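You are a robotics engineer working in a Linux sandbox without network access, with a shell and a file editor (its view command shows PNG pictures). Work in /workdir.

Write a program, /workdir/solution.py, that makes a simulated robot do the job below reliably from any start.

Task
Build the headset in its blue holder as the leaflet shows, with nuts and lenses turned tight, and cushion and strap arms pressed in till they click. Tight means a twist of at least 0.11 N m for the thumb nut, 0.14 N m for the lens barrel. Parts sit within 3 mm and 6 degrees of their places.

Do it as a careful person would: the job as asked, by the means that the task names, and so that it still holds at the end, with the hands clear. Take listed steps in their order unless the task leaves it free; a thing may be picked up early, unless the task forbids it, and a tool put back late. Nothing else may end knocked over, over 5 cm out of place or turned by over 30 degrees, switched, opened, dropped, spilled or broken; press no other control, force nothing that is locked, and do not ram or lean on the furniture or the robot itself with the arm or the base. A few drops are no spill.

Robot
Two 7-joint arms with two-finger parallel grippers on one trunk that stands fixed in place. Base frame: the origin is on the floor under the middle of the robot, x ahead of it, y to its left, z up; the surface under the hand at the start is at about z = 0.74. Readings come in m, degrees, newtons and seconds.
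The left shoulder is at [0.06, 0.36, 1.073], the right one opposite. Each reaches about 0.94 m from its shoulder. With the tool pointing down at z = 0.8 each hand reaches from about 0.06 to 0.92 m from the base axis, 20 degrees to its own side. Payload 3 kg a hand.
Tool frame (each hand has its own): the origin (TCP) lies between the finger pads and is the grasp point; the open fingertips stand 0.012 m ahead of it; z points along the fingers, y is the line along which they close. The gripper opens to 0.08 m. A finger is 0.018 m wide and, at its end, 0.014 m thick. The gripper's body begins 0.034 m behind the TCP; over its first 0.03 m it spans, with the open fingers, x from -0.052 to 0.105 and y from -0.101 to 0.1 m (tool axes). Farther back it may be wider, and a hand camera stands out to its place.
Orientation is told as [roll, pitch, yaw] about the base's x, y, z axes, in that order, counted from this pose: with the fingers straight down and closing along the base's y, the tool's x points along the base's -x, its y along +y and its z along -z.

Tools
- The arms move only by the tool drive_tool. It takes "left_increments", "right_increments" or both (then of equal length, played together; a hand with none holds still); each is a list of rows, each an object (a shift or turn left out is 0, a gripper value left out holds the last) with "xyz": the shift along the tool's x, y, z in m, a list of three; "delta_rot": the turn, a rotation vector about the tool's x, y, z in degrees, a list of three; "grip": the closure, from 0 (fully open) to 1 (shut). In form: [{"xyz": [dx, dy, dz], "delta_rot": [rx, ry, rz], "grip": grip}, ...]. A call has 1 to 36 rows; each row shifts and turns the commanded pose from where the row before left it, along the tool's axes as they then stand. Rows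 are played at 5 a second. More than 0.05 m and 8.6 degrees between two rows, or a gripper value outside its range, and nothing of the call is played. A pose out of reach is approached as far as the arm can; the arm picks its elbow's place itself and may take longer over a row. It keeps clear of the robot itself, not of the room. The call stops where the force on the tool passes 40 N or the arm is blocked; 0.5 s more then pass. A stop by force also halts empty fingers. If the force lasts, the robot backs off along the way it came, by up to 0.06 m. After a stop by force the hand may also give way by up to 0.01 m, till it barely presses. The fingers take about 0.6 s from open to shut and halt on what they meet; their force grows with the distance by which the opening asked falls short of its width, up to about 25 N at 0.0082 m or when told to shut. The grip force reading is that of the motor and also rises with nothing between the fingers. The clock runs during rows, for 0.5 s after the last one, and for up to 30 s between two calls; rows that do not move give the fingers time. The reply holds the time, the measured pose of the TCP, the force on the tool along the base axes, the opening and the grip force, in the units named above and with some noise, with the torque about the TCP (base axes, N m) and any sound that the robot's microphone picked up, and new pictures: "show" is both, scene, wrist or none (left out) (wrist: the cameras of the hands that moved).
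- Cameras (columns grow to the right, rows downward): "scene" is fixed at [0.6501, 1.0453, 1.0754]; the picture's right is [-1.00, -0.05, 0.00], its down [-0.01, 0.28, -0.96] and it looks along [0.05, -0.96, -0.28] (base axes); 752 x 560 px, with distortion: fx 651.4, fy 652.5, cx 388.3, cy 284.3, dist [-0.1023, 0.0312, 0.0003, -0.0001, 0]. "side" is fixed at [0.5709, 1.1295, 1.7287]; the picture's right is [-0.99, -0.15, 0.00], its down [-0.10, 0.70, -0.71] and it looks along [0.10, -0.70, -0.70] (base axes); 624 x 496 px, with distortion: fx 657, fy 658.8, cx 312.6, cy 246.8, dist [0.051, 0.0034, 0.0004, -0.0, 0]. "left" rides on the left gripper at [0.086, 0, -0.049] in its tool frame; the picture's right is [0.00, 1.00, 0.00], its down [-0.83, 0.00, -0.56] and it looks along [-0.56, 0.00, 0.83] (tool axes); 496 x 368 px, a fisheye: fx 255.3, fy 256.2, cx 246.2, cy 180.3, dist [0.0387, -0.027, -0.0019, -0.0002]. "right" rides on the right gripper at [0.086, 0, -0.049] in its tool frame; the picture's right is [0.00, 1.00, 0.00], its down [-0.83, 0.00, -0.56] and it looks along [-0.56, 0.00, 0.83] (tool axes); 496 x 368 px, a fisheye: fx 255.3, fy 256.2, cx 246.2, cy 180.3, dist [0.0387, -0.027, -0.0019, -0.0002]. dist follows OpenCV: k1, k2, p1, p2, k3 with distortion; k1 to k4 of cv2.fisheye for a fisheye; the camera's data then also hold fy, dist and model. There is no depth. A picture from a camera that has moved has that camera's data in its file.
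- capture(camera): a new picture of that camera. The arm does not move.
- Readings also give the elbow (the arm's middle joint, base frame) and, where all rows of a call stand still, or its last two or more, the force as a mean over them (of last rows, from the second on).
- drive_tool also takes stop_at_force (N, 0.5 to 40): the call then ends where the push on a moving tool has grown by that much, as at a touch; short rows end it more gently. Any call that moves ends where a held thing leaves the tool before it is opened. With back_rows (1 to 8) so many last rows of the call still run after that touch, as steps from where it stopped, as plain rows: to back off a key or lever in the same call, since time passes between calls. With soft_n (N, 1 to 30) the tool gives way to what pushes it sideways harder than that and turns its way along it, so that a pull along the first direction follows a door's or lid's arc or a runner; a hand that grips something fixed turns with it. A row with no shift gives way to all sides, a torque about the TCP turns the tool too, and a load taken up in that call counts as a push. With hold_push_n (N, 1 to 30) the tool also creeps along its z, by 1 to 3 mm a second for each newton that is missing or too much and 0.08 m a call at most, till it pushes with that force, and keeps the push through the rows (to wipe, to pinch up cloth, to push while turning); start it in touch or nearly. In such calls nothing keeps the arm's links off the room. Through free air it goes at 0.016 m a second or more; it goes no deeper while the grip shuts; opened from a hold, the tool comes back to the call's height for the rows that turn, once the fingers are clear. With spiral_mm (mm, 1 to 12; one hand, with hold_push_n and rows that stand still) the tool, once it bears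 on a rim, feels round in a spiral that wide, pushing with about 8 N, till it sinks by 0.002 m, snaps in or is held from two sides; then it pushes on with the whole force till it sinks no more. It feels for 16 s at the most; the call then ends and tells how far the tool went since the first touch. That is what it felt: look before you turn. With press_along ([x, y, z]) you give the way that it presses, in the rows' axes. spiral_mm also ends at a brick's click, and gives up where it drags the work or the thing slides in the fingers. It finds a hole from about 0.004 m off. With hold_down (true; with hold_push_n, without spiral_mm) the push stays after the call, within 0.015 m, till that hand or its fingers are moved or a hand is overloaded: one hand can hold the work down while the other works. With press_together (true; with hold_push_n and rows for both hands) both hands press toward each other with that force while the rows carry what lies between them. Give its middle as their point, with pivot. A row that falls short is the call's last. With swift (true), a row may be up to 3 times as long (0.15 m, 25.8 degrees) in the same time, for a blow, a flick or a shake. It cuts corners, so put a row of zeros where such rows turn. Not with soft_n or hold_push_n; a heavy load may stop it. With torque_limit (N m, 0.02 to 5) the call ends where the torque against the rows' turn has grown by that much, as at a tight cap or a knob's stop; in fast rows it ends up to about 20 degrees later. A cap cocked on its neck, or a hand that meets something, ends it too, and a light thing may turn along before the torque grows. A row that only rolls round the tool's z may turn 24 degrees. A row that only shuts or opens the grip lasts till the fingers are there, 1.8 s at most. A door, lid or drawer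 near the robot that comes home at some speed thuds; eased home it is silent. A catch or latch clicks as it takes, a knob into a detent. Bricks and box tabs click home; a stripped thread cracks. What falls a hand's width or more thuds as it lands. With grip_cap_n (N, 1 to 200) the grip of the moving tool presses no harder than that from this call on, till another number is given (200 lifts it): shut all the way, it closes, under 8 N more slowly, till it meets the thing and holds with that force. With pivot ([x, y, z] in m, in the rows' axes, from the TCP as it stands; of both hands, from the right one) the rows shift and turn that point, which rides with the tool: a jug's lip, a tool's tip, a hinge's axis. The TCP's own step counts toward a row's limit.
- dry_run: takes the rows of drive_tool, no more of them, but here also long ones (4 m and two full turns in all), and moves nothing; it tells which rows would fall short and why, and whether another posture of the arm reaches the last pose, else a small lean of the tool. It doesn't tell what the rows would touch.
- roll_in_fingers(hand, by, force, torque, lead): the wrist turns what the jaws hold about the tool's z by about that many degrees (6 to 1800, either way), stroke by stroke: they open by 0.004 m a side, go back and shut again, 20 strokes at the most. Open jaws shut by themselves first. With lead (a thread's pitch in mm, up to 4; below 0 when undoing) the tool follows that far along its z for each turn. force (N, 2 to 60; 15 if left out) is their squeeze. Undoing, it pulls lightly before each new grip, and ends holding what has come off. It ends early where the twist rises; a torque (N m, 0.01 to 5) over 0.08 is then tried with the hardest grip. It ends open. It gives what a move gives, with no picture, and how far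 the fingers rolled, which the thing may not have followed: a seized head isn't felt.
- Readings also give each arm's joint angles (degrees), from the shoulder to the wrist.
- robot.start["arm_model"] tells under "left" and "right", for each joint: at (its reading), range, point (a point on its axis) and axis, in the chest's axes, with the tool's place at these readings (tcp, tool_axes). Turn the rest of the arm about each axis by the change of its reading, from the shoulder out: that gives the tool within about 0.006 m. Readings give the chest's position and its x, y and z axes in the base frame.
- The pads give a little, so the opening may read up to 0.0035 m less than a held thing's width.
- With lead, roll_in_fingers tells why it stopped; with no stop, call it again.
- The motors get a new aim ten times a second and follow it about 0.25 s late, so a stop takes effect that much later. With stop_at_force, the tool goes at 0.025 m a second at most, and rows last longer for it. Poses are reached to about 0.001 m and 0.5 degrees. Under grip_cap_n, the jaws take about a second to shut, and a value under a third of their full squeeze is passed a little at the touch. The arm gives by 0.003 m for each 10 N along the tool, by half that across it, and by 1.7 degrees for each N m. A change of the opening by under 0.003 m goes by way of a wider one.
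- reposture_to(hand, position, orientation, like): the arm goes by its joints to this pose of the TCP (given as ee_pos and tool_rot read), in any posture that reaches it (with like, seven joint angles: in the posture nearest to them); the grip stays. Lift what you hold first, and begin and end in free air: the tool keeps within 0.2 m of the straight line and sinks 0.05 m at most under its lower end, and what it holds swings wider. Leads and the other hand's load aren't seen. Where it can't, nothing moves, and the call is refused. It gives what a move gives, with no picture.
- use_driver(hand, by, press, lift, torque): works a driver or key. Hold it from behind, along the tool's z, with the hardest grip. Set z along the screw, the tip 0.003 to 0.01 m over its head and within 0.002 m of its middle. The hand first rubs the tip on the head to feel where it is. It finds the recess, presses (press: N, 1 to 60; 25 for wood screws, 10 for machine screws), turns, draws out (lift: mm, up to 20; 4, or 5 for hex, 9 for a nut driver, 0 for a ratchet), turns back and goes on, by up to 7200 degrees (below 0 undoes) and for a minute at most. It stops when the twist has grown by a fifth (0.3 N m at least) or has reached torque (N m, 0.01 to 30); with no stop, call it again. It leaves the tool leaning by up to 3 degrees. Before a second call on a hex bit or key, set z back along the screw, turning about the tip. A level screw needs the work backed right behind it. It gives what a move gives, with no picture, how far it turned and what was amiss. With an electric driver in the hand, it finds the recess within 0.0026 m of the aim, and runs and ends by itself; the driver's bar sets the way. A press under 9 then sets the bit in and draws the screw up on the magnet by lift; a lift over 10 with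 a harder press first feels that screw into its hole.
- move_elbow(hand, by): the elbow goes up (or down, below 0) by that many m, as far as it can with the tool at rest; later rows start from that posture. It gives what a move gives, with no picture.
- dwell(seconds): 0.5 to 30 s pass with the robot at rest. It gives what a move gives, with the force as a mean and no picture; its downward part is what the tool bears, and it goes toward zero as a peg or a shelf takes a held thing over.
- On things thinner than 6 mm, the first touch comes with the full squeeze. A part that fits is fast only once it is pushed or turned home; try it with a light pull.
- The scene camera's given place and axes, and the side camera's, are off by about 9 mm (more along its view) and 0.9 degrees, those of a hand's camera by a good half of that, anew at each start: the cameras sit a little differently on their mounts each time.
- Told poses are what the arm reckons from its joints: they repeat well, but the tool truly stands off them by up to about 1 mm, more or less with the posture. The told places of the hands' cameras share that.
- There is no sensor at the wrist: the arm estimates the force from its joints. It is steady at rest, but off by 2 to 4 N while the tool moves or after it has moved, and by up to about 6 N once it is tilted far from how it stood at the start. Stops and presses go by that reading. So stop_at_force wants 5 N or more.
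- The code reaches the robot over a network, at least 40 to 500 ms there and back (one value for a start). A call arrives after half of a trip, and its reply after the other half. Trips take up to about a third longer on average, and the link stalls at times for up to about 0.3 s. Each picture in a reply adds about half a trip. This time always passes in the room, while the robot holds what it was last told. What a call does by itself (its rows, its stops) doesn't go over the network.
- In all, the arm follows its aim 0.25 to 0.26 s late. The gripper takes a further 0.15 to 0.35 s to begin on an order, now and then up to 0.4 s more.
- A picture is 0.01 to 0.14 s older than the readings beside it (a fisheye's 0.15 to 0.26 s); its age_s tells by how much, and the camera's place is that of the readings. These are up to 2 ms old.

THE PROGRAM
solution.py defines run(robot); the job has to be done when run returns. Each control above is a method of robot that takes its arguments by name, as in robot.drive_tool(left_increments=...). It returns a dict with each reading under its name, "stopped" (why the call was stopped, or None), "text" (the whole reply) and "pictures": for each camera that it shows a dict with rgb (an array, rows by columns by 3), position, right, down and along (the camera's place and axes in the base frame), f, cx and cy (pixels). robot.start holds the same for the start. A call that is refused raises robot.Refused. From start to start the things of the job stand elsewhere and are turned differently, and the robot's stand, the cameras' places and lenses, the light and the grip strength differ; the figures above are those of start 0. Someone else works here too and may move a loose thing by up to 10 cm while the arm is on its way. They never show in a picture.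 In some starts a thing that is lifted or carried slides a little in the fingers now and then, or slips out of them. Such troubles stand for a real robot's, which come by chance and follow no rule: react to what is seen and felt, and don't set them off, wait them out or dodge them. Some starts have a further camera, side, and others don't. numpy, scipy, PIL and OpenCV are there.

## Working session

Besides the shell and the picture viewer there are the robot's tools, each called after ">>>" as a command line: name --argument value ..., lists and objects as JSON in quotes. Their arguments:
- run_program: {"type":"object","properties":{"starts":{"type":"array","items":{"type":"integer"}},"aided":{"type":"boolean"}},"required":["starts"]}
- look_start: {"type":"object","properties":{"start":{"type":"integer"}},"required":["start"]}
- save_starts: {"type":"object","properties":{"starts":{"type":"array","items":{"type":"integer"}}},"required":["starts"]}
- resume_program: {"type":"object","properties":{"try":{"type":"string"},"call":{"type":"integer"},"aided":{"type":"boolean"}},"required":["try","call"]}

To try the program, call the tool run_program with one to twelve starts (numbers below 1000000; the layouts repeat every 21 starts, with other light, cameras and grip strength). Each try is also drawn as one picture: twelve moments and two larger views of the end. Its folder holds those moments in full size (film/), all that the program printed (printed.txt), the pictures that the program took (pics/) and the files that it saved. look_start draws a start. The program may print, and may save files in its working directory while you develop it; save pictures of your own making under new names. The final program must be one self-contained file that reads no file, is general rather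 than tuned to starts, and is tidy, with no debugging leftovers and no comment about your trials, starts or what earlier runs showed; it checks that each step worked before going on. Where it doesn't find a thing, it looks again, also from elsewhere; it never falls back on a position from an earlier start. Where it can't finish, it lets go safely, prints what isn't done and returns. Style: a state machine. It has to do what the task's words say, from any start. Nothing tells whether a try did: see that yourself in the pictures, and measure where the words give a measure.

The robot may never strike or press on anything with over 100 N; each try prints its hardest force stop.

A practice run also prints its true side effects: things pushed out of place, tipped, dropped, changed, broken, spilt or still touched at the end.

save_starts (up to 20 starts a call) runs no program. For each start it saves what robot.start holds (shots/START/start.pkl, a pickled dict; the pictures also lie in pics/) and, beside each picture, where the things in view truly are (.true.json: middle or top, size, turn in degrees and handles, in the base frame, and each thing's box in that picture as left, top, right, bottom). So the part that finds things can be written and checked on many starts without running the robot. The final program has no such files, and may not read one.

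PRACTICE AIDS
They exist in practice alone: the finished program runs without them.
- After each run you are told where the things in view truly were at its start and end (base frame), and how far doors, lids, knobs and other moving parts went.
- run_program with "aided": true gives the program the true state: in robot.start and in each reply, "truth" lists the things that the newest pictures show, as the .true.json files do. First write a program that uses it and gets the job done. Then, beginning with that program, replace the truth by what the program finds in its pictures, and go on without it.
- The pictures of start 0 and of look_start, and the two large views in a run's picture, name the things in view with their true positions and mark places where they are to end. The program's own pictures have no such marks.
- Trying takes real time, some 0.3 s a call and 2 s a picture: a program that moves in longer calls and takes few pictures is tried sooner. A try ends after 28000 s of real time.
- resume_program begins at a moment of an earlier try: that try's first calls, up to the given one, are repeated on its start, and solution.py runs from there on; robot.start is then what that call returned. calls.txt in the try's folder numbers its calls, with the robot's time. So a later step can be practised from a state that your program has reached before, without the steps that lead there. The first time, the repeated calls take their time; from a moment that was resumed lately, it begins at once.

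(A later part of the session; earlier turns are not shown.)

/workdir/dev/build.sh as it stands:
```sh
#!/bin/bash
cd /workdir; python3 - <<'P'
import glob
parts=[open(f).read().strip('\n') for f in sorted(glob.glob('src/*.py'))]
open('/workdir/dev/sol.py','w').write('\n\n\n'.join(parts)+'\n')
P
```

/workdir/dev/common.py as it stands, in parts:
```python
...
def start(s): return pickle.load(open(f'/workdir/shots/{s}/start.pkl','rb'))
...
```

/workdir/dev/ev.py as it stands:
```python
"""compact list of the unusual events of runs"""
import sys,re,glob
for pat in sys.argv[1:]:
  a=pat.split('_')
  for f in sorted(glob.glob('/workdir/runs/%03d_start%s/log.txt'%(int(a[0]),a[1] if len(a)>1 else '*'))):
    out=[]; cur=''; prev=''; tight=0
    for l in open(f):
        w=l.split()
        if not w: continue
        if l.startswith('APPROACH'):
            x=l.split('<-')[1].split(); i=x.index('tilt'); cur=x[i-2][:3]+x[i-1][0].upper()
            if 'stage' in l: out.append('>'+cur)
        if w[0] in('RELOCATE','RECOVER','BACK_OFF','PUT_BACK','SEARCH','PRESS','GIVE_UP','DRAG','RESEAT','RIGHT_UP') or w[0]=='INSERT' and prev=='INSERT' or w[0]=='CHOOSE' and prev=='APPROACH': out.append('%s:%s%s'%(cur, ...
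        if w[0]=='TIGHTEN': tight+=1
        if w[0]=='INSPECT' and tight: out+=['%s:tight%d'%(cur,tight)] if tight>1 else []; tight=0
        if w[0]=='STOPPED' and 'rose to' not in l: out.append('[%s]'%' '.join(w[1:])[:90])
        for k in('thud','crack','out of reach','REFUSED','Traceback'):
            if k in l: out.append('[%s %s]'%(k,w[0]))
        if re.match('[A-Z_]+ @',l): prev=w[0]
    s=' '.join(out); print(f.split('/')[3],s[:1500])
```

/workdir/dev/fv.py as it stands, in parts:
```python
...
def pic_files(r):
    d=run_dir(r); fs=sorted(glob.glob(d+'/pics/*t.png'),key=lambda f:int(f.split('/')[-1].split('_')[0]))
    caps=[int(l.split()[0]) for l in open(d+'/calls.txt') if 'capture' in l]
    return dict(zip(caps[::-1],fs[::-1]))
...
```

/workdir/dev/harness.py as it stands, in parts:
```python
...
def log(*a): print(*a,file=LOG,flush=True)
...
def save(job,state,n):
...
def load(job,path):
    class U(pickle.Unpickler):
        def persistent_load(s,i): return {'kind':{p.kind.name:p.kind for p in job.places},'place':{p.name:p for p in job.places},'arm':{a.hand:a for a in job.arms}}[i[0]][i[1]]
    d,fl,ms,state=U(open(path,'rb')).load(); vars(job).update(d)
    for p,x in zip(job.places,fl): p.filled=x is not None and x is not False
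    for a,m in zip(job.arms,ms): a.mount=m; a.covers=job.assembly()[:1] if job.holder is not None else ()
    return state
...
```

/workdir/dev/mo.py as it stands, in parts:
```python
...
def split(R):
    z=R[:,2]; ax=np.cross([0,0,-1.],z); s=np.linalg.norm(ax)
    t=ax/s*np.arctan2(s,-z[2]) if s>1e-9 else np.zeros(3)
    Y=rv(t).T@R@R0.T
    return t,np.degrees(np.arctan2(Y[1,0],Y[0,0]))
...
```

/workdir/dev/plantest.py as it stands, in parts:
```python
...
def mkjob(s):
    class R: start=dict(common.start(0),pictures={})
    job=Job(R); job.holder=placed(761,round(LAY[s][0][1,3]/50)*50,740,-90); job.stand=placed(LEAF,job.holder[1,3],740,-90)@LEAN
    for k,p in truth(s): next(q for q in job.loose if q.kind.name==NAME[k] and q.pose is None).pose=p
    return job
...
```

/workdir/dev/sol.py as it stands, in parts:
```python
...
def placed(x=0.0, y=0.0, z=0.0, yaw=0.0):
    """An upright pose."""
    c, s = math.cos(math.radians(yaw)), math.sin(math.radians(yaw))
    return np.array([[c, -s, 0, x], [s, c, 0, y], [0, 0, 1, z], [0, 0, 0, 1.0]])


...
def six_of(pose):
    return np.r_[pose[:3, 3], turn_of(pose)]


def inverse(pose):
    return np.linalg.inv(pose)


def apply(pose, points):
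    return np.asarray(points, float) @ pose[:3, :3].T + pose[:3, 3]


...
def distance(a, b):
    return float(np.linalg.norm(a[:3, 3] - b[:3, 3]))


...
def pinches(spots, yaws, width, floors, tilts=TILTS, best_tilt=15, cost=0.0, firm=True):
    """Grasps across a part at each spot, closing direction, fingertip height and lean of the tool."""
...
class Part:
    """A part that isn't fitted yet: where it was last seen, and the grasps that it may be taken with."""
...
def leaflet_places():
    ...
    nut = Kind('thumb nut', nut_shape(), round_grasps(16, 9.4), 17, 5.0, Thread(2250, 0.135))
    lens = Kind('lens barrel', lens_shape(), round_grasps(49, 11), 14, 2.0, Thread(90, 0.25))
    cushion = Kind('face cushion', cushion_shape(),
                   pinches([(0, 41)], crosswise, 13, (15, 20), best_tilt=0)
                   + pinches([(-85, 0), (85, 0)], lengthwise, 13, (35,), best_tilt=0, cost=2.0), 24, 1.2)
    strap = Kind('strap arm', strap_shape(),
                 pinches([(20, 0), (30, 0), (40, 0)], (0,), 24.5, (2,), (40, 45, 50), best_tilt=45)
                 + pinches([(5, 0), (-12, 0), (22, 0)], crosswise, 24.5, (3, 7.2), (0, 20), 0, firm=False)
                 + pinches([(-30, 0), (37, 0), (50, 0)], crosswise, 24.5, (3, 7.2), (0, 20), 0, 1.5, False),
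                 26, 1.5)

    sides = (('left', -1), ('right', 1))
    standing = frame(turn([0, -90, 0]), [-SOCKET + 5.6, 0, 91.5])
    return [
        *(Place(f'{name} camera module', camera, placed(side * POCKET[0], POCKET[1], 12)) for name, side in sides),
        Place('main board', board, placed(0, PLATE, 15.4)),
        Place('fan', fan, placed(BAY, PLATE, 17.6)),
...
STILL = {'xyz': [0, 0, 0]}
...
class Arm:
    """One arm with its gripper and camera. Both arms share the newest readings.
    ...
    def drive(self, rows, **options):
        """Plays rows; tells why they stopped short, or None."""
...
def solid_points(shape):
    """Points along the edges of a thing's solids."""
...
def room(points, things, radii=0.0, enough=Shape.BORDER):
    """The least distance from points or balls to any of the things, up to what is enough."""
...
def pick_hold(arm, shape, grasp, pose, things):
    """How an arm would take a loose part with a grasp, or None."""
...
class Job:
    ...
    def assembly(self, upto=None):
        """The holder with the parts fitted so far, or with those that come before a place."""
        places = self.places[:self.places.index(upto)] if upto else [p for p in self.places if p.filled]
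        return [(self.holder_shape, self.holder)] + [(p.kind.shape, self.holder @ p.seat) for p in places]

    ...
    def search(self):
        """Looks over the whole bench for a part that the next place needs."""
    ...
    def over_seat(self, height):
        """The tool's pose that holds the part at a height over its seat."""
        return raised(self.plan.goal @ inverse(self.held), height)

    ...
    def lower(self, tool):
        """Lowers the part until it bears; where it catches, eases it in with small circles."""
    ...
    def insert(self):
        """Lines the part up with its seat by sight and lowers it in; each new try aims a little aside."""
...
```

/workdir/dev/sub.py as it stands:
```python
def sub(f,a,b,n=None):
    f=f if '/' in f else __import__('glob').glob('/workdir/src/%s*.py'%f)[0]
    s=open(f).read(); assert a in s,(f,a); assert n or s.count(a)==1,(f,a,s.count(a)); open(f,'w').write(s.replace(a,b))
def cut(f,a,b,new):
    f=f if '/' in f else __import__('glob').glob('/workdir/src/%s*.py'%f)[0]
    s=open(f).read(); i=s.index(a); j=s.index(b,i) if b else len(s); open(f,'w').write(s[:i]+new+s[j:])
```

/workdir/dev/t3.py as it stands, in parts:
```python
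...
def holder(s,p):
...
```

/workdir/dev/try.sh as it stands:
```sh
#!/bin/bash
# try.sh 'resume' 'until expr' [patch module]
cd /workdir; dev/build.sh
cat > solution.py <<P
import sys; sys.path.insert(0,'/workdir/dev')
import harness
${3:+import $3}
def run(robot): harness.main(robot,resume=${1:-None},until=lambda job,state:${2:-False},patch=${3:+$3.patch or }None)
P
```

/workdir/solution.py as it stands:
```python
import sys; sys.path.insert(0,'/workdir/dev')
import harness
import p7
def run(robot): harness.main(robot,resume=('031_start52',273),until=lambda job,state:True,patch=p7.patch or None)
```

```bash
cd /workdir; cat > dev/neartest.py <<'E'
from plantest import *
rng=np.random.default_rng(1)
job=mkjob(0); job.loose=[]
for place in [p for i,p in enumerate(job.places) if i+1==len(job.places) or job.places[i+1].kind is not p.kind]:
    if sys.argv[1:] and not any(a in place.name for a in sys.argv[1:]): continue
    bad=[];n=0; k=place.kind
    while n<60:
        job.holder=placed(761,rng.choice([-50,50,100]),740,-90); job.stand=placed(LEAF,job.holder[1,3],740,-90)@LEAN
        things=job.assembly(place)+[(job.stand_shape,job.stand),(job.brink_shape,job.holder)]
        pose=job.holder@placed(rng.uniform(-220,220),rng.uniform(-170,20),0,rng.uniform(0,360))
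        g=room(apply(pose,solid_points(k.shape))+[0,0,.5],job.assembly(place))
        if not 0.2<g<35 or room(apply(pose,[(0,0,1)]),things)<3: continue
        n+=1; part=Part(k); part.pose=pose
        if not any(pick_hold(a,k.shape,gr,pose,things) for gr in k.grasps for a in job.arms): bad.append((round(g),*six_of(inverse(job.holder)@pose)[[0,1,5]].round().astype(int).tolist()))
    print(k.name,len(bad),'/',n,bad[:8],flush=True)
E
cd dev; time python3 neartest.py
```

```text
camera module 0 / 60 []
main board 0 / 60 []
fan 0 / 60 []
battery 0 / 60 []
screen carrier 0 / 60 []
eye screen 0 / 60 []
visor housing 0 / 60 []
thumb nut 0 / 60 []
lens barrel 0 / 60 []
face cushion 0 / 60 []
strap arm 6 / 60 [(17, -8, -114, 163), (4, 16, -86, -176), (7, -42, -106, -24), (0, -33, -98, -23), (33, -15, -121, -12), (6, 144, -3, -99)]
real	0m16.691s
user	0m16.665s
sys	0m0.231s
```

```bash
cd /workdir; cat > /tmp/e.py <<'E'
import sys; sys.path.insert(0,'/workdir/dev')
from sub import *
sub('35','''crosswise, 24.5, (3, 7.2), (0, 20), 0, 1.5, False),''','''crosswise, 24.5, (3, 7.2), (0, 20, 40), 0, 1.5, False)
                 + pinches([(-50, 0)], crosswise, 18, (3,), (0, 20, 40), 0, 3.0, False),''')
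E
python3 /tmp/e.py; cat > dev/p8.py <<'E'
"""practice only: lets go of the load at a random moment of the carry"""
from sol import *
import os,re,traceback,json
def patch(job,log):
    s=int(re.search(r'start(\d+)',os.getcwd()+' start0').group(1)); cfg=json.load(open('/workdir/dev/drops.json')); log('cwd',os.getcwd())
    first,each,seed=cfg.get(str(s),cfg['*']); rng=np.random.default_rng(s*100+seed); drops=collections.Counter(); raw=Arm.follow
    def follow(arm,poses,grips=None,**o):
        st=[x.name for x in traceback.extract_stack()]
        if job.held is not None and not o and 'carry' in st and st[-2]=='travel' and job.places.index(job.place)>=first and drops[job.place.name]<each:
            big=job.part.kind.shape.radius>50; second=big and len(poses)<12 and distance(arm.pose,job.over_seat(job.part.kind.hover+30))<100
            if not big or second or rng.random()<.7:
                drops[job.place.name]+=1; i=int(rng.integers(max(1,int(cfg.get('from',0)*len(poses))),len(poses)))
                log('DROP',job.part.kind.name,'row',i,'of',len(poses),'at',(inverse(job.holder)@poses[i]@job.held)[:3,3].round())
                w=arm.load_width; raw(arm,poses[:i+4],{i:arm.width+7}); arm.load_width=w; arm.drive([{'grip':1.0},STILL]); return None
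        return raw(arm,poses,grips,**o)
    Arm.follow=follow
E
echo '{"*":[0,1,0],"61":[0,2,0],"62":[2,2,0],"59":[5,2,0],"60":[8,2,0],"57":[11,2,0],"44":[13,2,0]}' > dev/drops.json; dev/try.sh None False p8; cat solution.py; cd dev; python3 neartest.py strap
```

```text
import sys; sys.path.insert(0,'/workdir/dev')
import harness
import p8
def run(robot): harness.main(robot,resume=None,until=lambda job,state:False,patch=p8.patch or None)
strap arm 3 / 60 [(2, -84, -95, -21), (6, -151, -26, 113), (10, -7, -102, -164)]
```

```bash
cd /workdir; dev/try.sh None True p8
```

```text
(no output)
```

>>> resume_program --try "031_start52" --call 273

```text
start 52: the program ran to its end; ended at 597 s after 0 calls; force stops 0; side effects: none; picture: runs/034_start52/film.png
truly, at the start (base frame, m): main board middle [0.778, 0.155, 0.746], turned 80.0 degrees; flat battery middle [0.57, 0.148, 0.745], turned -77.0 degrees; cooling fan middle [0.652, 0.27, 0.745], turned 164.0 degrees; screen carrier middle [0.879, 0.313, 0.749], turned 171.0 degrees; visor housing middle [0.907, -0.366, 0.757], turned 173.0 degrees; camera module middle [0.548, -0.02, 0.748], turned -125.0 degrees; eye screen middle [0.717, 0.439, 0.745], turned -128.0 degrees; camera module middle [0.73, 0.312, 0.748], turned -27.0 degrees; eye screen middle [0.57, 0.238, 0.745], turned 80.0 degrees; thumb nut middle [0.722, -0.213, 0.748], turned 5.0 degrees; lens barrel middle [0.82, -0.246, 0.751], turned -72.0 degrees; strap arm middle [0.588, -0.079, 0.745], turned 90.0 degrees; thumb nut middle [0.535, -0.301, 0.748], turned 86.0 degrees; lens barrel middle [0.623, -0.289, 0.751], turned -63.0 degrees; strap arm middle [0.64, -0.025, 0.745], turned -88.0 degrees; face cushion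 middle [0.657, -0.439, 0.767], turned 45.0 degrees
truly, at the end (base frame, m): visor housing middle [0.759, -0.052, 0.779], turned -90.0 degrees; eye screen middle [0.766, -0.082, 0.778], turned 90.0 degrees; eye screen middle [0.767, -0.018, 0.778], turned 90.0 degrees; thumb nut middle [0.631, 0.03, 0.748], turned 6.0 degrees; lens barrel middle [0.82, -0.246, 0.751], turned -72.0 degrees; strap arm middle [0.588, -0.079, 0.745], turned 90.0 degrees; thumb nut middle [0.535, -0.301, 0.748], turned 86.0 degrees; lens barrel middle [0.623, -0.289, 0.751], turned -63.0 degrees; strap arm middle [0.61, -0.21, 0.745], turned 180.0 degrees; face cushion middle [0.657, -0.439, 0.767], turned 45.0 degrees; front cover middle [0.759, -0.051, 0.775], turned -90.0 degrees; leaflet middle [1.038, -0.018, 0.873], turned -74.0 degrees
done [] calls 0 real 0
```

```bash
cd /workdir; head -3 runs/034*/log.txt
```

```text
cwd /workdir/runs/034_start52
FIND_HOLDER @0
```

```bash
cd /workdir; dev/try.sh None False p8
```

```text
(no output)
```

>>> run_program --starts '[61,62,59,60,57,44]' --aided true

```text
start 61: the program ran to its end; ended at 502 s after 214 calls; force stops 0; side effects: none; picture: runs/035_start61/film.png
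truly, at the start (base frame, m): main board middle [0.757, 0.241, 0.746], turned 95.0 degrees; flat battery middle [0.565, 0.148, 0.745], turned -177.0 degrees; cooling fan middle [0.637, 0.121, 0.745], turned 24.0 degrees; screen carrier middle [0.917, 0.274, 0.749], turned -33.0 degrees; visor housing middle [0.912, -0.446, 0.757], turned -108.0 degrees; camera module middle [0.68, 0.034, 0.748], turned -165.0 degrees; eye screen middle [0.77, 0.096, 0.745], turned -106.0 degrees; camera module middle [0.85, 0.372, 0.748], turned 35.0 degrees; eye screen middle [0.636, 0.204, 0.745], turned 49.0 degrees; thumb nut middle [0.579, -0.157, 0.748], turned -90.0 degrees; lens barrel middle [0.659, -0.454, 0.751], turned 147.0 degrees; strap arm middle [0.574, -0.069, 0.745], turned 84.0 degrees; thumb nut middle [0.6, -0.231, 0.748], turned -72.0 degrees; lens barrel middle [0.64, -0.354, 0.751], turned 105.0 degrees; strap arm middle [0.659, -0.104, 0.745], turned -84.0 degrees; face cushion middle [0.754, -0.269, 0.767], turned -99.0 degrees
truly, at the end (base frame, m): main board middle [0.757, 0.241, 0.746], turned 95.0 degrees; flat battery middle [0.565, 0.148, 0.745], turned -177.0 degrees; cooling fan middle [0.637, 0.121, 0.745], turned 24.0 degrees; screen carrier middle [0.917, 0.274, 0.749], turned -33.0 degrees; visor housing middle [0.912, -0.446, 0.757], turned -108.0 degrees; camera module middle [0.711, -0.058, 0.756], turned -172.0 degrees; eye screen middle [0.77, 0.096, 0.745], turned -106.0 degrees; camera module middle [0.727, -0.003, 0.76], turned 2.0 degrees; eye screen middle [0.636, 0.204, 0.745], turned 49.0 degrees; thumb nut middle [0.579, -0.157, 0.748], turned -90.0 degrees; lens barrel middle [0.659, -0.454, 0.751], turned 147.0 degrees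; strap arm middle [0.574, -0.069, 0.745], turned 84.0 degrees; thumb nut middle [0.6, -0.231, 0.748], turned -72.0 degrees; lens barrel middle [0.64, -0.354, 0.751], turned 105.0 degrees; strap arm middle [0.57, -0.431, 0.745], turned -90.0 degrees; face cushion middle [0.754, -0.269, 0.767], turned -99.0 degrees
Giving up: too many tries to find the right camera module.
Not fitted: right camera module, main board, fan, battery, screen carrier, left eye screen, right eye screen, visor housing, left thumb nut, right thumb nut, left lens barrel, right lens barrel, face cushion, left strap arm, right strap arm.
done ['left camera module'] calls 214 real 325

start 62: the program ran to its end; ended at 865 s after 296 calls; force stops 0; side effects: none; picture: runs/035_start62/film.png
truly, at the start (base frame, m): main board middle [0.706, 0.314, 0.746], turned -171.0 degrees; flat battery middle [0.877, 0.081, 0.745], turned 22.0 degrees; cooling fan middle [0.836, 0.473, 0.745], turned -46.0 degrees; screen carrier middle [0.858, 0.23, 0.749], turned 75.0 degrees; visor housing middle [0.865, -0.279, 0.757], turned -64.0 degrees; camera module middle [0.615, 0.076, 0.748], turned 78.0 degrees; eye screen middle [0.562, 0.455, 0.745], turned 68.0 degrees; camera module middle [0.552, 0.311, 0.748], turned 137.0 degrees; eye screen middle [0.678, 0.179, 0.745], turned 162.0 degrees; thumb nut middle [0.648, -0.119, 0.748], turned 17.0 degrees; lens barrel middle [0.59, -0.399, 0.751], turned -23.0 degrees; strap arm middle [0.551, 0.033, 0.745], turned 87.0 degrees; thumb nut middle [0.71, -0.139, 0.748], turned -106.0 degrees; lens barrel middle [0.566, -0.161, 0.751], turned 148.0 degrees; strap arm middle [0.617, -0.031, 0.745], turned -108.0 degrees;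 face cushion middle [0.695, -0.302, 0.767], turned -93.0 degrees
truly, at the end (base frame, m): main board middle [0.686, 0.092, 0.755], turned -114.0 degrees; flat battery middle [0.877, 0.081, 0.745], turned 22.0 degrees; cooling fan middle [0.836, 0.473, 0.745], turned -46.0 degrees; screen carrier middle [0.858, 0.23, 0.749], turned 75.0 degrees; visor housing middle [0.865, -0.279, 0.757], turned -64.0 degrees; camera module middle [0.726, -0.048, 0.76], turned 90.0 degrees; eye screen middle [0.562, 0.455, 0.745], turned 68.0 degrees; camera module middle [0.727, 0.046, 0.76], turned 0.0 degrees; eye screen middle [0.678, 0.179, 0.745], turned 163.0 degrees; thumb nut middle [0.648, -0.119, 0.748], turned 17.0 degrees; lens barrel middle [0.59, -0.399, 0.751], turned -23.0 degrees; strap arm middle [0.551, 0.033, 0.745], turned 87.0 degrees; thumb nut middle [0.71, -0.139, 0.748], turned -106.0 degrees; lens barrel middle [0.566, -0.161, 0.751], turned 148.0 degrees; strap arm middle [0.616, -0.032, 0.745], turned -108.0 degrees; face cushion middle [0.695, -0.302, 0.767], turned -93.0 degrees
Giving up: too many tries to fetch the main board.
Not fitted: main board, fan, battery, screen carrier, left eye screen, right eye screen, visor housing, left thumb nut, right thumb nut, left lens barrel, right lens barrel, face cushion, left strap arm, right strap arm.
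done ['right camera module'] calls 296 real 593

start 59: the program ran to its end; ended at 633 s after 274 calls; force stops 0; side effects: none; picture: runs/035_start59/film.png
truly, at the start (base frame, m): main board middle [0.767, 0.261, 0.746], turned -74.0 degrees; flat battery middle [0.65, 0.471, 0.745], turned 149.0 degrees; cooling fan middle [0.623, 0.234, 0.745], turned 166.0 degrees; screen carrier middle [0.871, 0.288, 0.749], turned -93.0 degrees; visor housing middle [0.831, -0.207, 0.757], turned -85.0 degrees; camera module middle [0.539, 0.311, 0.748], turned -95.0 degrees; eye screen middle [0.67, 0.315, 0.745], turned -2.0 degrees; camera module middle [0.782, 0.407, 0.748], turned -11.0 degrees; eye screen middle [0.668, 0.394, 0.745], turned 70.0 degrees; thumb nut middle [0.675, -0.399, 0.748], turned 139.0 degrees; lens barrel middle [0.642, -0.077, 0.751], turned 85.0 degrees; strap arm middle [0.568, 0.075, 0.745], turned 105.0 degrees; thumb nut middle [0.528, -0.152, 0.748], turned 49.0 degrees; lens barrel middle [0.734, -0.39, 0.751], turned 91.0 degrees; strap arm middle [0.653, 0.05, 0.745], turned -80.0 degrees; face cushion middle [0.655, -0.195, 0.767], turned -169.0 degrees
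truly, at the end (base frame, m): main board middle [0.767, 0.051, 0.762], turned -90.0 degrees; flat battery middle [0.767, 0.09, 0.763], turned 91.0 degrees; cooling fan middle [0.767, 0.013, 0.763], turned -180.0 degrees; screen carrier middle [0.842, 0.044, 0.758], turned -95.0 degrees; visor housing middle [0.831, -0.207, 0.757], turned -85.0 degrees; camera module middle [0.726, 0.097, 0.76], turned 0.0 degrees; eye screen middle [0.67, 0.315, 0.745], turned -2.0 degrees; camera module middle [0.727, 0.003, 0.76], turned 91.0 degrees; eye screen middle [0.668, 0.394, 0.745], turned 70.0 degrees; thumb nut middle [0.675, -0.399, 0.748], turned 139.0 degrees; lens barrel middle [0.642, -0.077, 0.751], turned 85.0 degrees; strap arm middle [0.568, 0.075, 0.745], turned 105.0 degrees; thumb nut middle [0.528, -0.152, 0.748], turned 49.0 degrees; lens barrel middle [0.734, -0.39, 0.751], turned 91.0 degrees; strap arm middle [0.59, 0.147, 0.745], turned 141.0 degrees; face cushion middle [0.655, -0.195, 0.767], turned -169.0 degrees
Giving up: too many tries to find the screen carrier.
Not fitted: screen carrier, left eye screen, right eye screen, visor housing, left thumb nut, right thumb nut, left lens barrel, right lens barrel, face cushion, left strap arm, right strap arm.
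done ['battery'] calls 274 real 403

start 60: the program ran to its end; ended at 1277 s after 501 calls; force stops 0; side effects: none; picture: runs/035_start60/film.png
truly, at the start (base frame, m): main board middle [0.76, 0.481, 0.746], turned 101.0 degrees; flat battery middle [0.713, 0.289, 0.745], turned 22.0 degrees; cooling fan middle [0.624, 0.553, 0.745], turned 135.0 degrees; screen carrier middle [0.876, 0.446, 0.749], turned -83.0 degrees; visor housing middle [0.839, -0.159, 0.757], turned -88.0 degrees; camera module middle [0.838, 0.266, 0.748], turned 169.0 degrees; eye screen middle [0.86, 0.147, 0.745], turned -146.0 degrees; camera module middle [0.814, 0.324, 0.748], turned -133.0 degrees; eye screen middle [0.626, 0.26, 0.745], turned 41.0 degrees; thumb nut middle [0.772, -0.367, 0.748], turned -41.0 degrees; lens barrel middle [0.654, -0.024, 0.751], turned 53.0 degrees; strap arm middle [0.587, 0.131, 0.745], turned 77.0 degrees; thumb nut middle [0.578, -0.022, 0.748], turned -106.0 degrees; lens barrel middle [0.604, -0.191, 0.751], turned -95.0 degrees; strap arm middle [0.66, 0.139, 0.745], turned -76.0 degrees; face cushion middle [0.71, -0.184, 0.767], turned -85.0 degrees
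truly, at the end (base frame, m): main board middle [0.767, 0.099, 0.762], turned -90.0 degrees; flat battery middle [0.767, 0.137, 0.763], turned 90.0 degrees; cooling fan middle [0.766, 0.06, 0.763], turned 90.0 degrees; screen carrier middle [0.767, 0.099, 0.767], turned -90.0 degrees; visor housing middle [0.761, 0.099, 0.779], turned -90.0 degrees; camera module middle [0.727, 0.052, 0.76], turned -180.0 degrees; eye screen middle [0.768, 0.067, 0.778], turned 90.0 degrees; camera module middle [0.727, 0.146, 0.76], turned -180.0 degrees; eye screen middle [0.768, 0.13, 0.778], turned 0.0 degrees; thumb nut middle [0.772, -0.367, 0.748], turned -41.0 degrees; lens barrel middle [0.654, -0.024, 0.751], turned 53.0 degrees; strap arm middle [0.581, 0.132, 0.745], turned 143.0 degrees; thumb nut middle [0.761, 0.172, 0.796], turned -100.0 degrees; lens barrel middle [0.604, -0.191, 0.751], turned -95.0 degrees; strap arm middle [0.66, 0.14, 0.745], turned 104.0 degrees; face cushion middle [0.69, -0.239, 0.767], turned -81.0 degrees
Giving up: too many tries to tighten the left thumb nut.
Not fitted: left thumb nut, right thumb nut, left lens barrel, right lens barrel, face cushion, left strap arm, right strap arm.
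done ['visor housing'] calls 501 real 1167

start 57: the program ran to its end; ended at 1362 s after 666 calls; force stops 0; side effects: none; picture: runs/035_start57/film.png
truly, at the start (base frame, m): main board middle [0.768, 0.327, 0.746], turned -81.0 degrees; flat battery middle [0.626, 0.501, 0.745], turned -169.0 degrees; cooling fan middle [0.895, 0.106, 0.745], turned 162.0 degrees; screen carrier middle [0.877, 0.29, 0.749], turned 81.0 degrees; visor housing middle [0.849, -0.241, 0.757], turned -91.0 degrees; camera module middle [0.624, 0.248, 0.748], turned -21.0 degrees; eye screen middle [0.608, 0.163, 0.745], turned 166.0 degrees; camera module middle [0.543, 0.2, 0.748], turned 97.0 degrees; eye screen middle [0.688, 0.418, 0.745], turned -91.0 degrees; thumb nut middle [0.537, -0.409, 0.748], turned -71.0 degrees; lens barrel middle [0.603, -0.137, 0.751], turned -102.0 degrees; strap arm middle [0.589, -0.016, 0.745], turned 76.0 degrees; thumb nut middle [0.578, -0.281, 0.748], turned -177.0 degrees; lens barrel middle [0.661, -0.058, 0.751], turned 106.0 degrees; strap arm middle [0.673, 0.049, 0.745], turned -99.0 degrees; face cushion middle [0.71, -0.29, 0.767], turned -104.0 degrees
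truly, at the end (base frame, m): main board middle [0.758, 0.118, 0.77], turned -53.0 degrees; flat battery middle [0.733, 0.149, 0.771], turned 127.0 degrees; cooling fan middle [0.78, 0.087, 0.771], turned 127.0 degrees; screen carrier middle [0.757, 0.118, 0.775], turned -53.0 degrees; visor housing middle [0.751, 0.114, 0.786], turned -52.0 degrees; camera module middle [0.756, 0.058, 0.762], turned 37.0 degrees; eye screen middle [0.737, 0.143, 0.785], turned -53.0 degrees; camera module middle [0.699, 0.132, 0.762], turned 37.0 degrees; eye screen middle [0.775, 0.092, 0.785], turned -143.0 degrees; thumb nut middle [0.794, 0.054, 0.803], turned 9.0 degrees; lens barrel middle [0.735, 0.142, 0.806], turned -112.0 degrees; strap arm middle [0.589, -0.016, 0.745], turned 76.0 degrees; thumb nut middle [0.705, 0.17, 0.803], turned 82.0 degrees; lens barrel middle [0.61, 0.11, 0.751], turned 113.0 degrees; strap arm middle [0.628, 0.308, 0.745], turned -152.0 degrees; face cushion middle [0.71, -0.29, 0.767], turned -104.0 degrees
Giving up: too many tries to insert the left lens barrel.
Not fitted: left lens barrel, right lens barrel, face cushion, left strap arm, right strap arm.
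done ['right thumb nut'] calls 666 real 1235

start 44: the program ran to its end; ended at 1103 s after 469 calls; force stops 0; side effects: none; picture: runs/035_start44/film.png
truly, at the start (base frame, m): main board middle [0.717, 0.26, 0.746], turned -92.0 degrees; flat battery middle [0.636, 0.457, 0.745], turned -57.0 degrees; cooling fan middle [0.566, 0.174, 0.745], turned 139.0 degrees; screen carrier middle [0.878, 0.144, 0.749], turned -92.0 degrees; visor housing middle [0.916, -0.302, 0.757], turned -148.0 degrees; camera module middle [0.574, 0.237, 0.748], turned 151.0 degrees; eye screen middle [0.629, 0.345, 0.745], turned -153.0 degrees; camera module middle [0.615, 0.243, 0.748], turned 157.0 degrees; eye screen middle [0.915, 0.343, 0.745], turned 8.0 degrees; thumb nut middle [0.571, -0.094, 0.748], turned 97.0 degrees; lens barrel middle [0.556, -0.17, 0.751], turned -23.0 degrees; strap arm middle [0.558, 0.037, 0.745], turned 94.0 degrees; thumb nut middle [0.568, -0.295, 0.748], turned -117.0 degrees; lens barrel middle [0.662, -0.058, 0.751], turned -45.0 degrees; strap arm middle [0.66, 0.104, 0.745], turned -93.0 degrees; face cushion middle [0.668, -0.216, 0.767], turned -99.0 degrees
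truly, at the end (base frame, m): main board middle [0.766, 0.051, 0.762], turned -90.0 degrees; flat battery middle [0.766, 0.09, 0.763], turned -90.0 degrees; cooling fan middle [0.766, 0.011, 0.763], turned 0.0 degrees; screen carrier middle [0.766, 0.051, 0.767], turned -90.0 degrees; visor housing middle [0.76, 0.05, 0.779], turned -90.0 degrees; camera module middle [0.727, 0.003, 0.76], turned 0.0 degrees; eye screen middle [0.767, 0.082, 0.778], turned 180.0 degrees; camera module middle [0.727, 0.098, 0.76], turned 0.0 degrees; eye screen middle [0.768, 0.019, 0.778], turned -90.0 degrees; thumb nut middle [0.76, 0.123, 0.796], turned -34.0 degrees; lens barrel middle [0.767, 0.082, 0.797], turned -143.0 degrees; strap arm middle [0.558, 0.037, 0.745], turned 94.0 degrees; thumb nut middle [0.76, -0.023, 0.796], turned -62.0 degrees; lens barrel middle [0.767, 0.018, 0.797], turned 161.0 degrees; strap arm middle [0.624, 0.068, 0.745], turned 24.0 degrees; face cushion middle [0.682, 0.035, 0.79], turned -83.0 degrees
Giving up: too many tries to find the face cushion.
Not fitted: face cushion, left strap arm, right strap arm.
done ['right lens barrel'] calls 469 real 829
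```

```bash
cd /workdir; cat > dev/drops.py <<'E'
import sys,glob,re
for pat in sys.argv[1:]:
  a=pat.split('_')
  for f in sorted(glob.glob('/workdir/runs/%03d_start%s/log.txt'%(int(a[0]),a[1] if len(a)>1 else '*'))):
    L=open(f).read().split('\n'); print(f.split('/')[3])
    for i,l in enumerate(L):
        if l.startswith('DROP'):
            t=next((x for x in L[i:i+30] if 'TRUE' in x),''); n=next((x for x in L[i:i+30] if x.startswith('RELOCATE')),'')
            st=[]
            for x in L[i+1:]:
                if x.startswith('DROP') or x.startswith('INSPECT'): break
                m=re.match('([A-Z_]+) @',x)
                if m and m[1] not in('CHOOSE','RECOVER'): st.append(m[1][:3].lower())
            print('  ',re.sub(' +',' ',l[5:]),n[9:],'->',' '.join(t.split()[1:]).split('[',1)[-1] if t else '',' '.join(st[:14]))
E
python3 dev/drops.py 35; python3 dev/ev.py 35 | cut -c1-420
```

```text
035_start44
   face cushion row 1 of 3 at [ -0. -30. 83.] @348 -> 0.682, 0.035, 0.79] yaw -83.0 tilt 48 [0.737, 0.844] rel sea sea sea sea sea giv fin
035_start57
   lens barrel row 12 of 13 at [-32. 7. 68.] @353 -> 0.768, 0.083, 0.799] yaw -135.0 tilt 0 [0.788, 0.81] rel app pic car
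   lens barrel row 1 of 10 at [ 110. -100. 26.] @368 -> 0.661, -0.058, 0.751] yaw 106.0 tilt 0 [0.74, 0.761] rel app pic car ins ins ins ins ins car ins ins ins ins
035_start59
   screen carrier row 2 of 3 at [ 0. 6. 74.] @156 -> 0.842, 0.044, 0.758] yaw -95.0 tilt 158 [0.738, 0.777] rel sea sea sea app rel sea sea giv fin
035_start60
   visor housing row 2 of 13 at [259. 81. 26.] @229 -> 0.838, -0.16, 0.757] yaw -88.0 tilt 0 [0.74, 0.774] rel app pic car
   visor housing row 12 of 13 at [ 0. -90. 75.] @240 -> 0.647, 0.119, 0.761] yaw -91.0 tilt 5 [0.74, 0.782] rel app rel app pic car ins ins ins ins ins car ins ins
   thumb nut row 5 of 16 at [ 79. -139. 26.] @416 -> 0.613, 0.014, 0.748] yaw -130.0 tilt 0 [0.74, 0.757] rel app pic car
   thumb nut row 5 of 16 at [ 51. -113. 26.] @427 -> 0.598, 0.045, 0.748] yaw 141.0 tilt 180 [0.74, 0.757] rel app rel app pic car ins scr run tig tig tig tig tig
035_start61
   camera module row 5 of 16 at [-336. 61. 26.] @59 -> 0.819, 0.283, 0.748] yaw 27.0 tilt 0 [0.74, 0.756] rel app pic car
   camera module row 2 of 13 at [-334. 59. 26.] @70 -> 0.818, 0.283, 0.748] yaw 27.0 tilt 0 [0.74, 0.756] rel app pic car ins
   camera module row 6 of 8 at [ 21. -43. 34.] @96 -> 0.711, -0.058, 0.756] yaw -172.0 tilt 0 [0.748, 0.764] rel sea sea sea sea sea giv fin
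035_start62
   main board row 9 of 17 at [-146. -70. 27.] @79 -> 0.686, 0.092, 0.755] yaw -114.0 tilt 7 [0.74, 0.77] rel app rel app rel app rel app rel sea app pic rel app
035_start44 >armR >carL >houR cusR:recover@347 cusR:relocate@348 cusR:search@354 cusR:search@382 cusR:search@410 cusR:search@438 cusR:search@466 cusR:give_up@466
035_start57 >armL modL:relocate@66 fanL:insert@118 fanL:insert@133 [stopped in row 12 (left hand): the held thing left the tool; the commanded pose is now the] batL:recover@151 batL:relocate@152 >batL >carL scrL:choose@232 >nutR barL:recover@352 barL:relocate@353 barL:recover@367 barL:relocate@368 barL:insert@390 barL:insert@401 barL:insert@409 barL:insert@417 barL:insert@434 barL:insert@442 barL:insert@450 barL:put_
035_start59 >armR >carL carL:recover@155 carL:relocate@156 carL:search@162 carL:search@189 carL:search@217 >carL carL:relocate@240 carL:search@244 carL:search@271 carL:give_up@271
035_start60 >scrL modL:choose@65 fanL:insert@116 fanL:insert@131 >carL houR:recover@228 houR:relocate@229 houR:recover@239 houR:relocate@240 houL:relocate@248 houL:insert@275 houL:insert@287 houL:insert@299 houL:insert@314 houL:insert@345 houL:insert@353 houL:insert@371 houL:put_back@383 nutL:recover@415 nutL:relocate@416 nutL:recover@426 nutL:relocate@427 nutL:relocate@431 [stopped in row 22 (left hand): the held th
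035_start61 >armR modL:recover@58 modL:relocate@59 modL:recover@69 modL:relocate@70 modL:recover@95 modL:relocate@96 modL:search@100 modL:search@127 modL:search@155 modL:search@183 modL:search@211 modL:give_up@211
035_start62 boaL:recover@78 boaL:relocate@79 boaR:relocate@88 boaL:relocate@95 boaR:relocate@104 boaL:relocate@111 boaL:search@117 boaR:relocate@143 boaL:relocate@150 boaR:relocate@159 boaL:relocate@166 boaR:relocate@175 boaL:relocate@182 boaR:relocate@191 boaL:relocate@198 boaR:relocate@207 boaL:relocate@214 boaR:relocate@223 boaL:relocate@230 boaL:search@236 boaR:relocate@251 boaL:relocate@258 boaR:relocate@267 boa
```

```bash
cd /workdir; cat > dev/pv.py <<'E'
"""pv.py cols scale RUN:N ... -> v/a.png (plain pictures)"""
import sys; sys.path.insert(0,'/workdir/dev')
from fv import *
from PIL import Image,ImageDraw
cols,sc=int(sys.argv[1]),float(sys.argv[2]); ims=[]
for a in sys.argv[3:]:
    r,n=a.split(':'); pf=pic_files(r); n=min(k for k in pf if k>=int(n)); f=pf[n]; f=f if f.endswith('.png') else f+'.png'
    im=Image.open(f).convert('RGB'); im=im.resize((int(im.width*sc),int(im.height*sc)),Image.LANCZOS); ImageDraw.Draw(im).text((4,4),'%s:%d'%(r,n),fill=(255,255,0)); ims.append(im)
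w,h=ims[0].size; out=Image.new('RGB',(w*cols,h*-(-len(ims)//cols)))
for i,im in enumerate(ims): out.paste(im,(w*(i%cols),h*(i//cols)))
out.save('/workdir/v/a.png')
E
cat dev/fv.py | head -30; python3 dev/pv.py 3 1.3 35_44:349 35_59:157 35_61:97 35_62:80 35_60:241 35_60:428
```

```text
"""fv.py RUN cols n[,n..] : overlays of the logged fits for capture call numbers"""
import sys; sys.path.insert(0,'/workdir/dev')
from dv import *
import re
NAMES=dict(KIND,**{'fan':'fan','battery':'battery','holder':'holder','cover':'cover'})
def run_dir(r):
    a=str(r).split('_'); return glob.glob('/workdir/runs/%03d_%s'%(int(a[0]),'start'+a[1].replace('start','') if len(a)>1 else '*'))[0]
def pic_files(r):
    d=run_dir(r); fs=sorted(glob.glob(d+'/pics/*t.png'),key=lambda f:int(f.split('/')[-1].split('_')[0]))
    caps=[int(l.split()[0]) for l in open(d+'/calls.txt') if 'capture' in l]
    return dict(zip(caps[::-1],fs[::-1]))
def fits(r): return pickle.load(open(run_dir(r)+'/fits.pkl','rb'))
def th(l): return [(SH[NAMES[n]],p) for n,p in l if n in NAMES]
def getview(r,n):
    for m,tool,mount,width,things,others in fits(r):
        if m==n: return View(common.loadpic(pic_files(r)[n]),tool,mount,width)
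if __name__=='__main__':
    r=sys.argv[1]; cols=int(sys.argv[2]); pf=pic_files(r); F=fits(r); ims=[]
    W=1500//cols
    for a in sys.argv[3:]:
        raw=a.endswith('r'); n=int(a.rstrip('r'))
        if raw:
            im=cv2.imread(pf[n]); im=cv2.resize(im,None,fx=W/496,fy=W/496,interpolation=cv2.INTER_CUBIC); cv2.putText(im,a,(3,14),0,.5,(0,0,255),1); ims.append(im); continue
        for m,tool,mount,width,things,others in F:
            if m==n:
                im=overlay(View(common.loadpic(pf[n]),tool,mount,width),th(things),th(others),size=(W,W*3//4)); cv2.putText(im,'%d %s'%(n,things[0][0]),(3,14),0,.5,(0,255,255),1); ims.append(im)
    montage(ims,cols,'/workdir/v/a.png')
```

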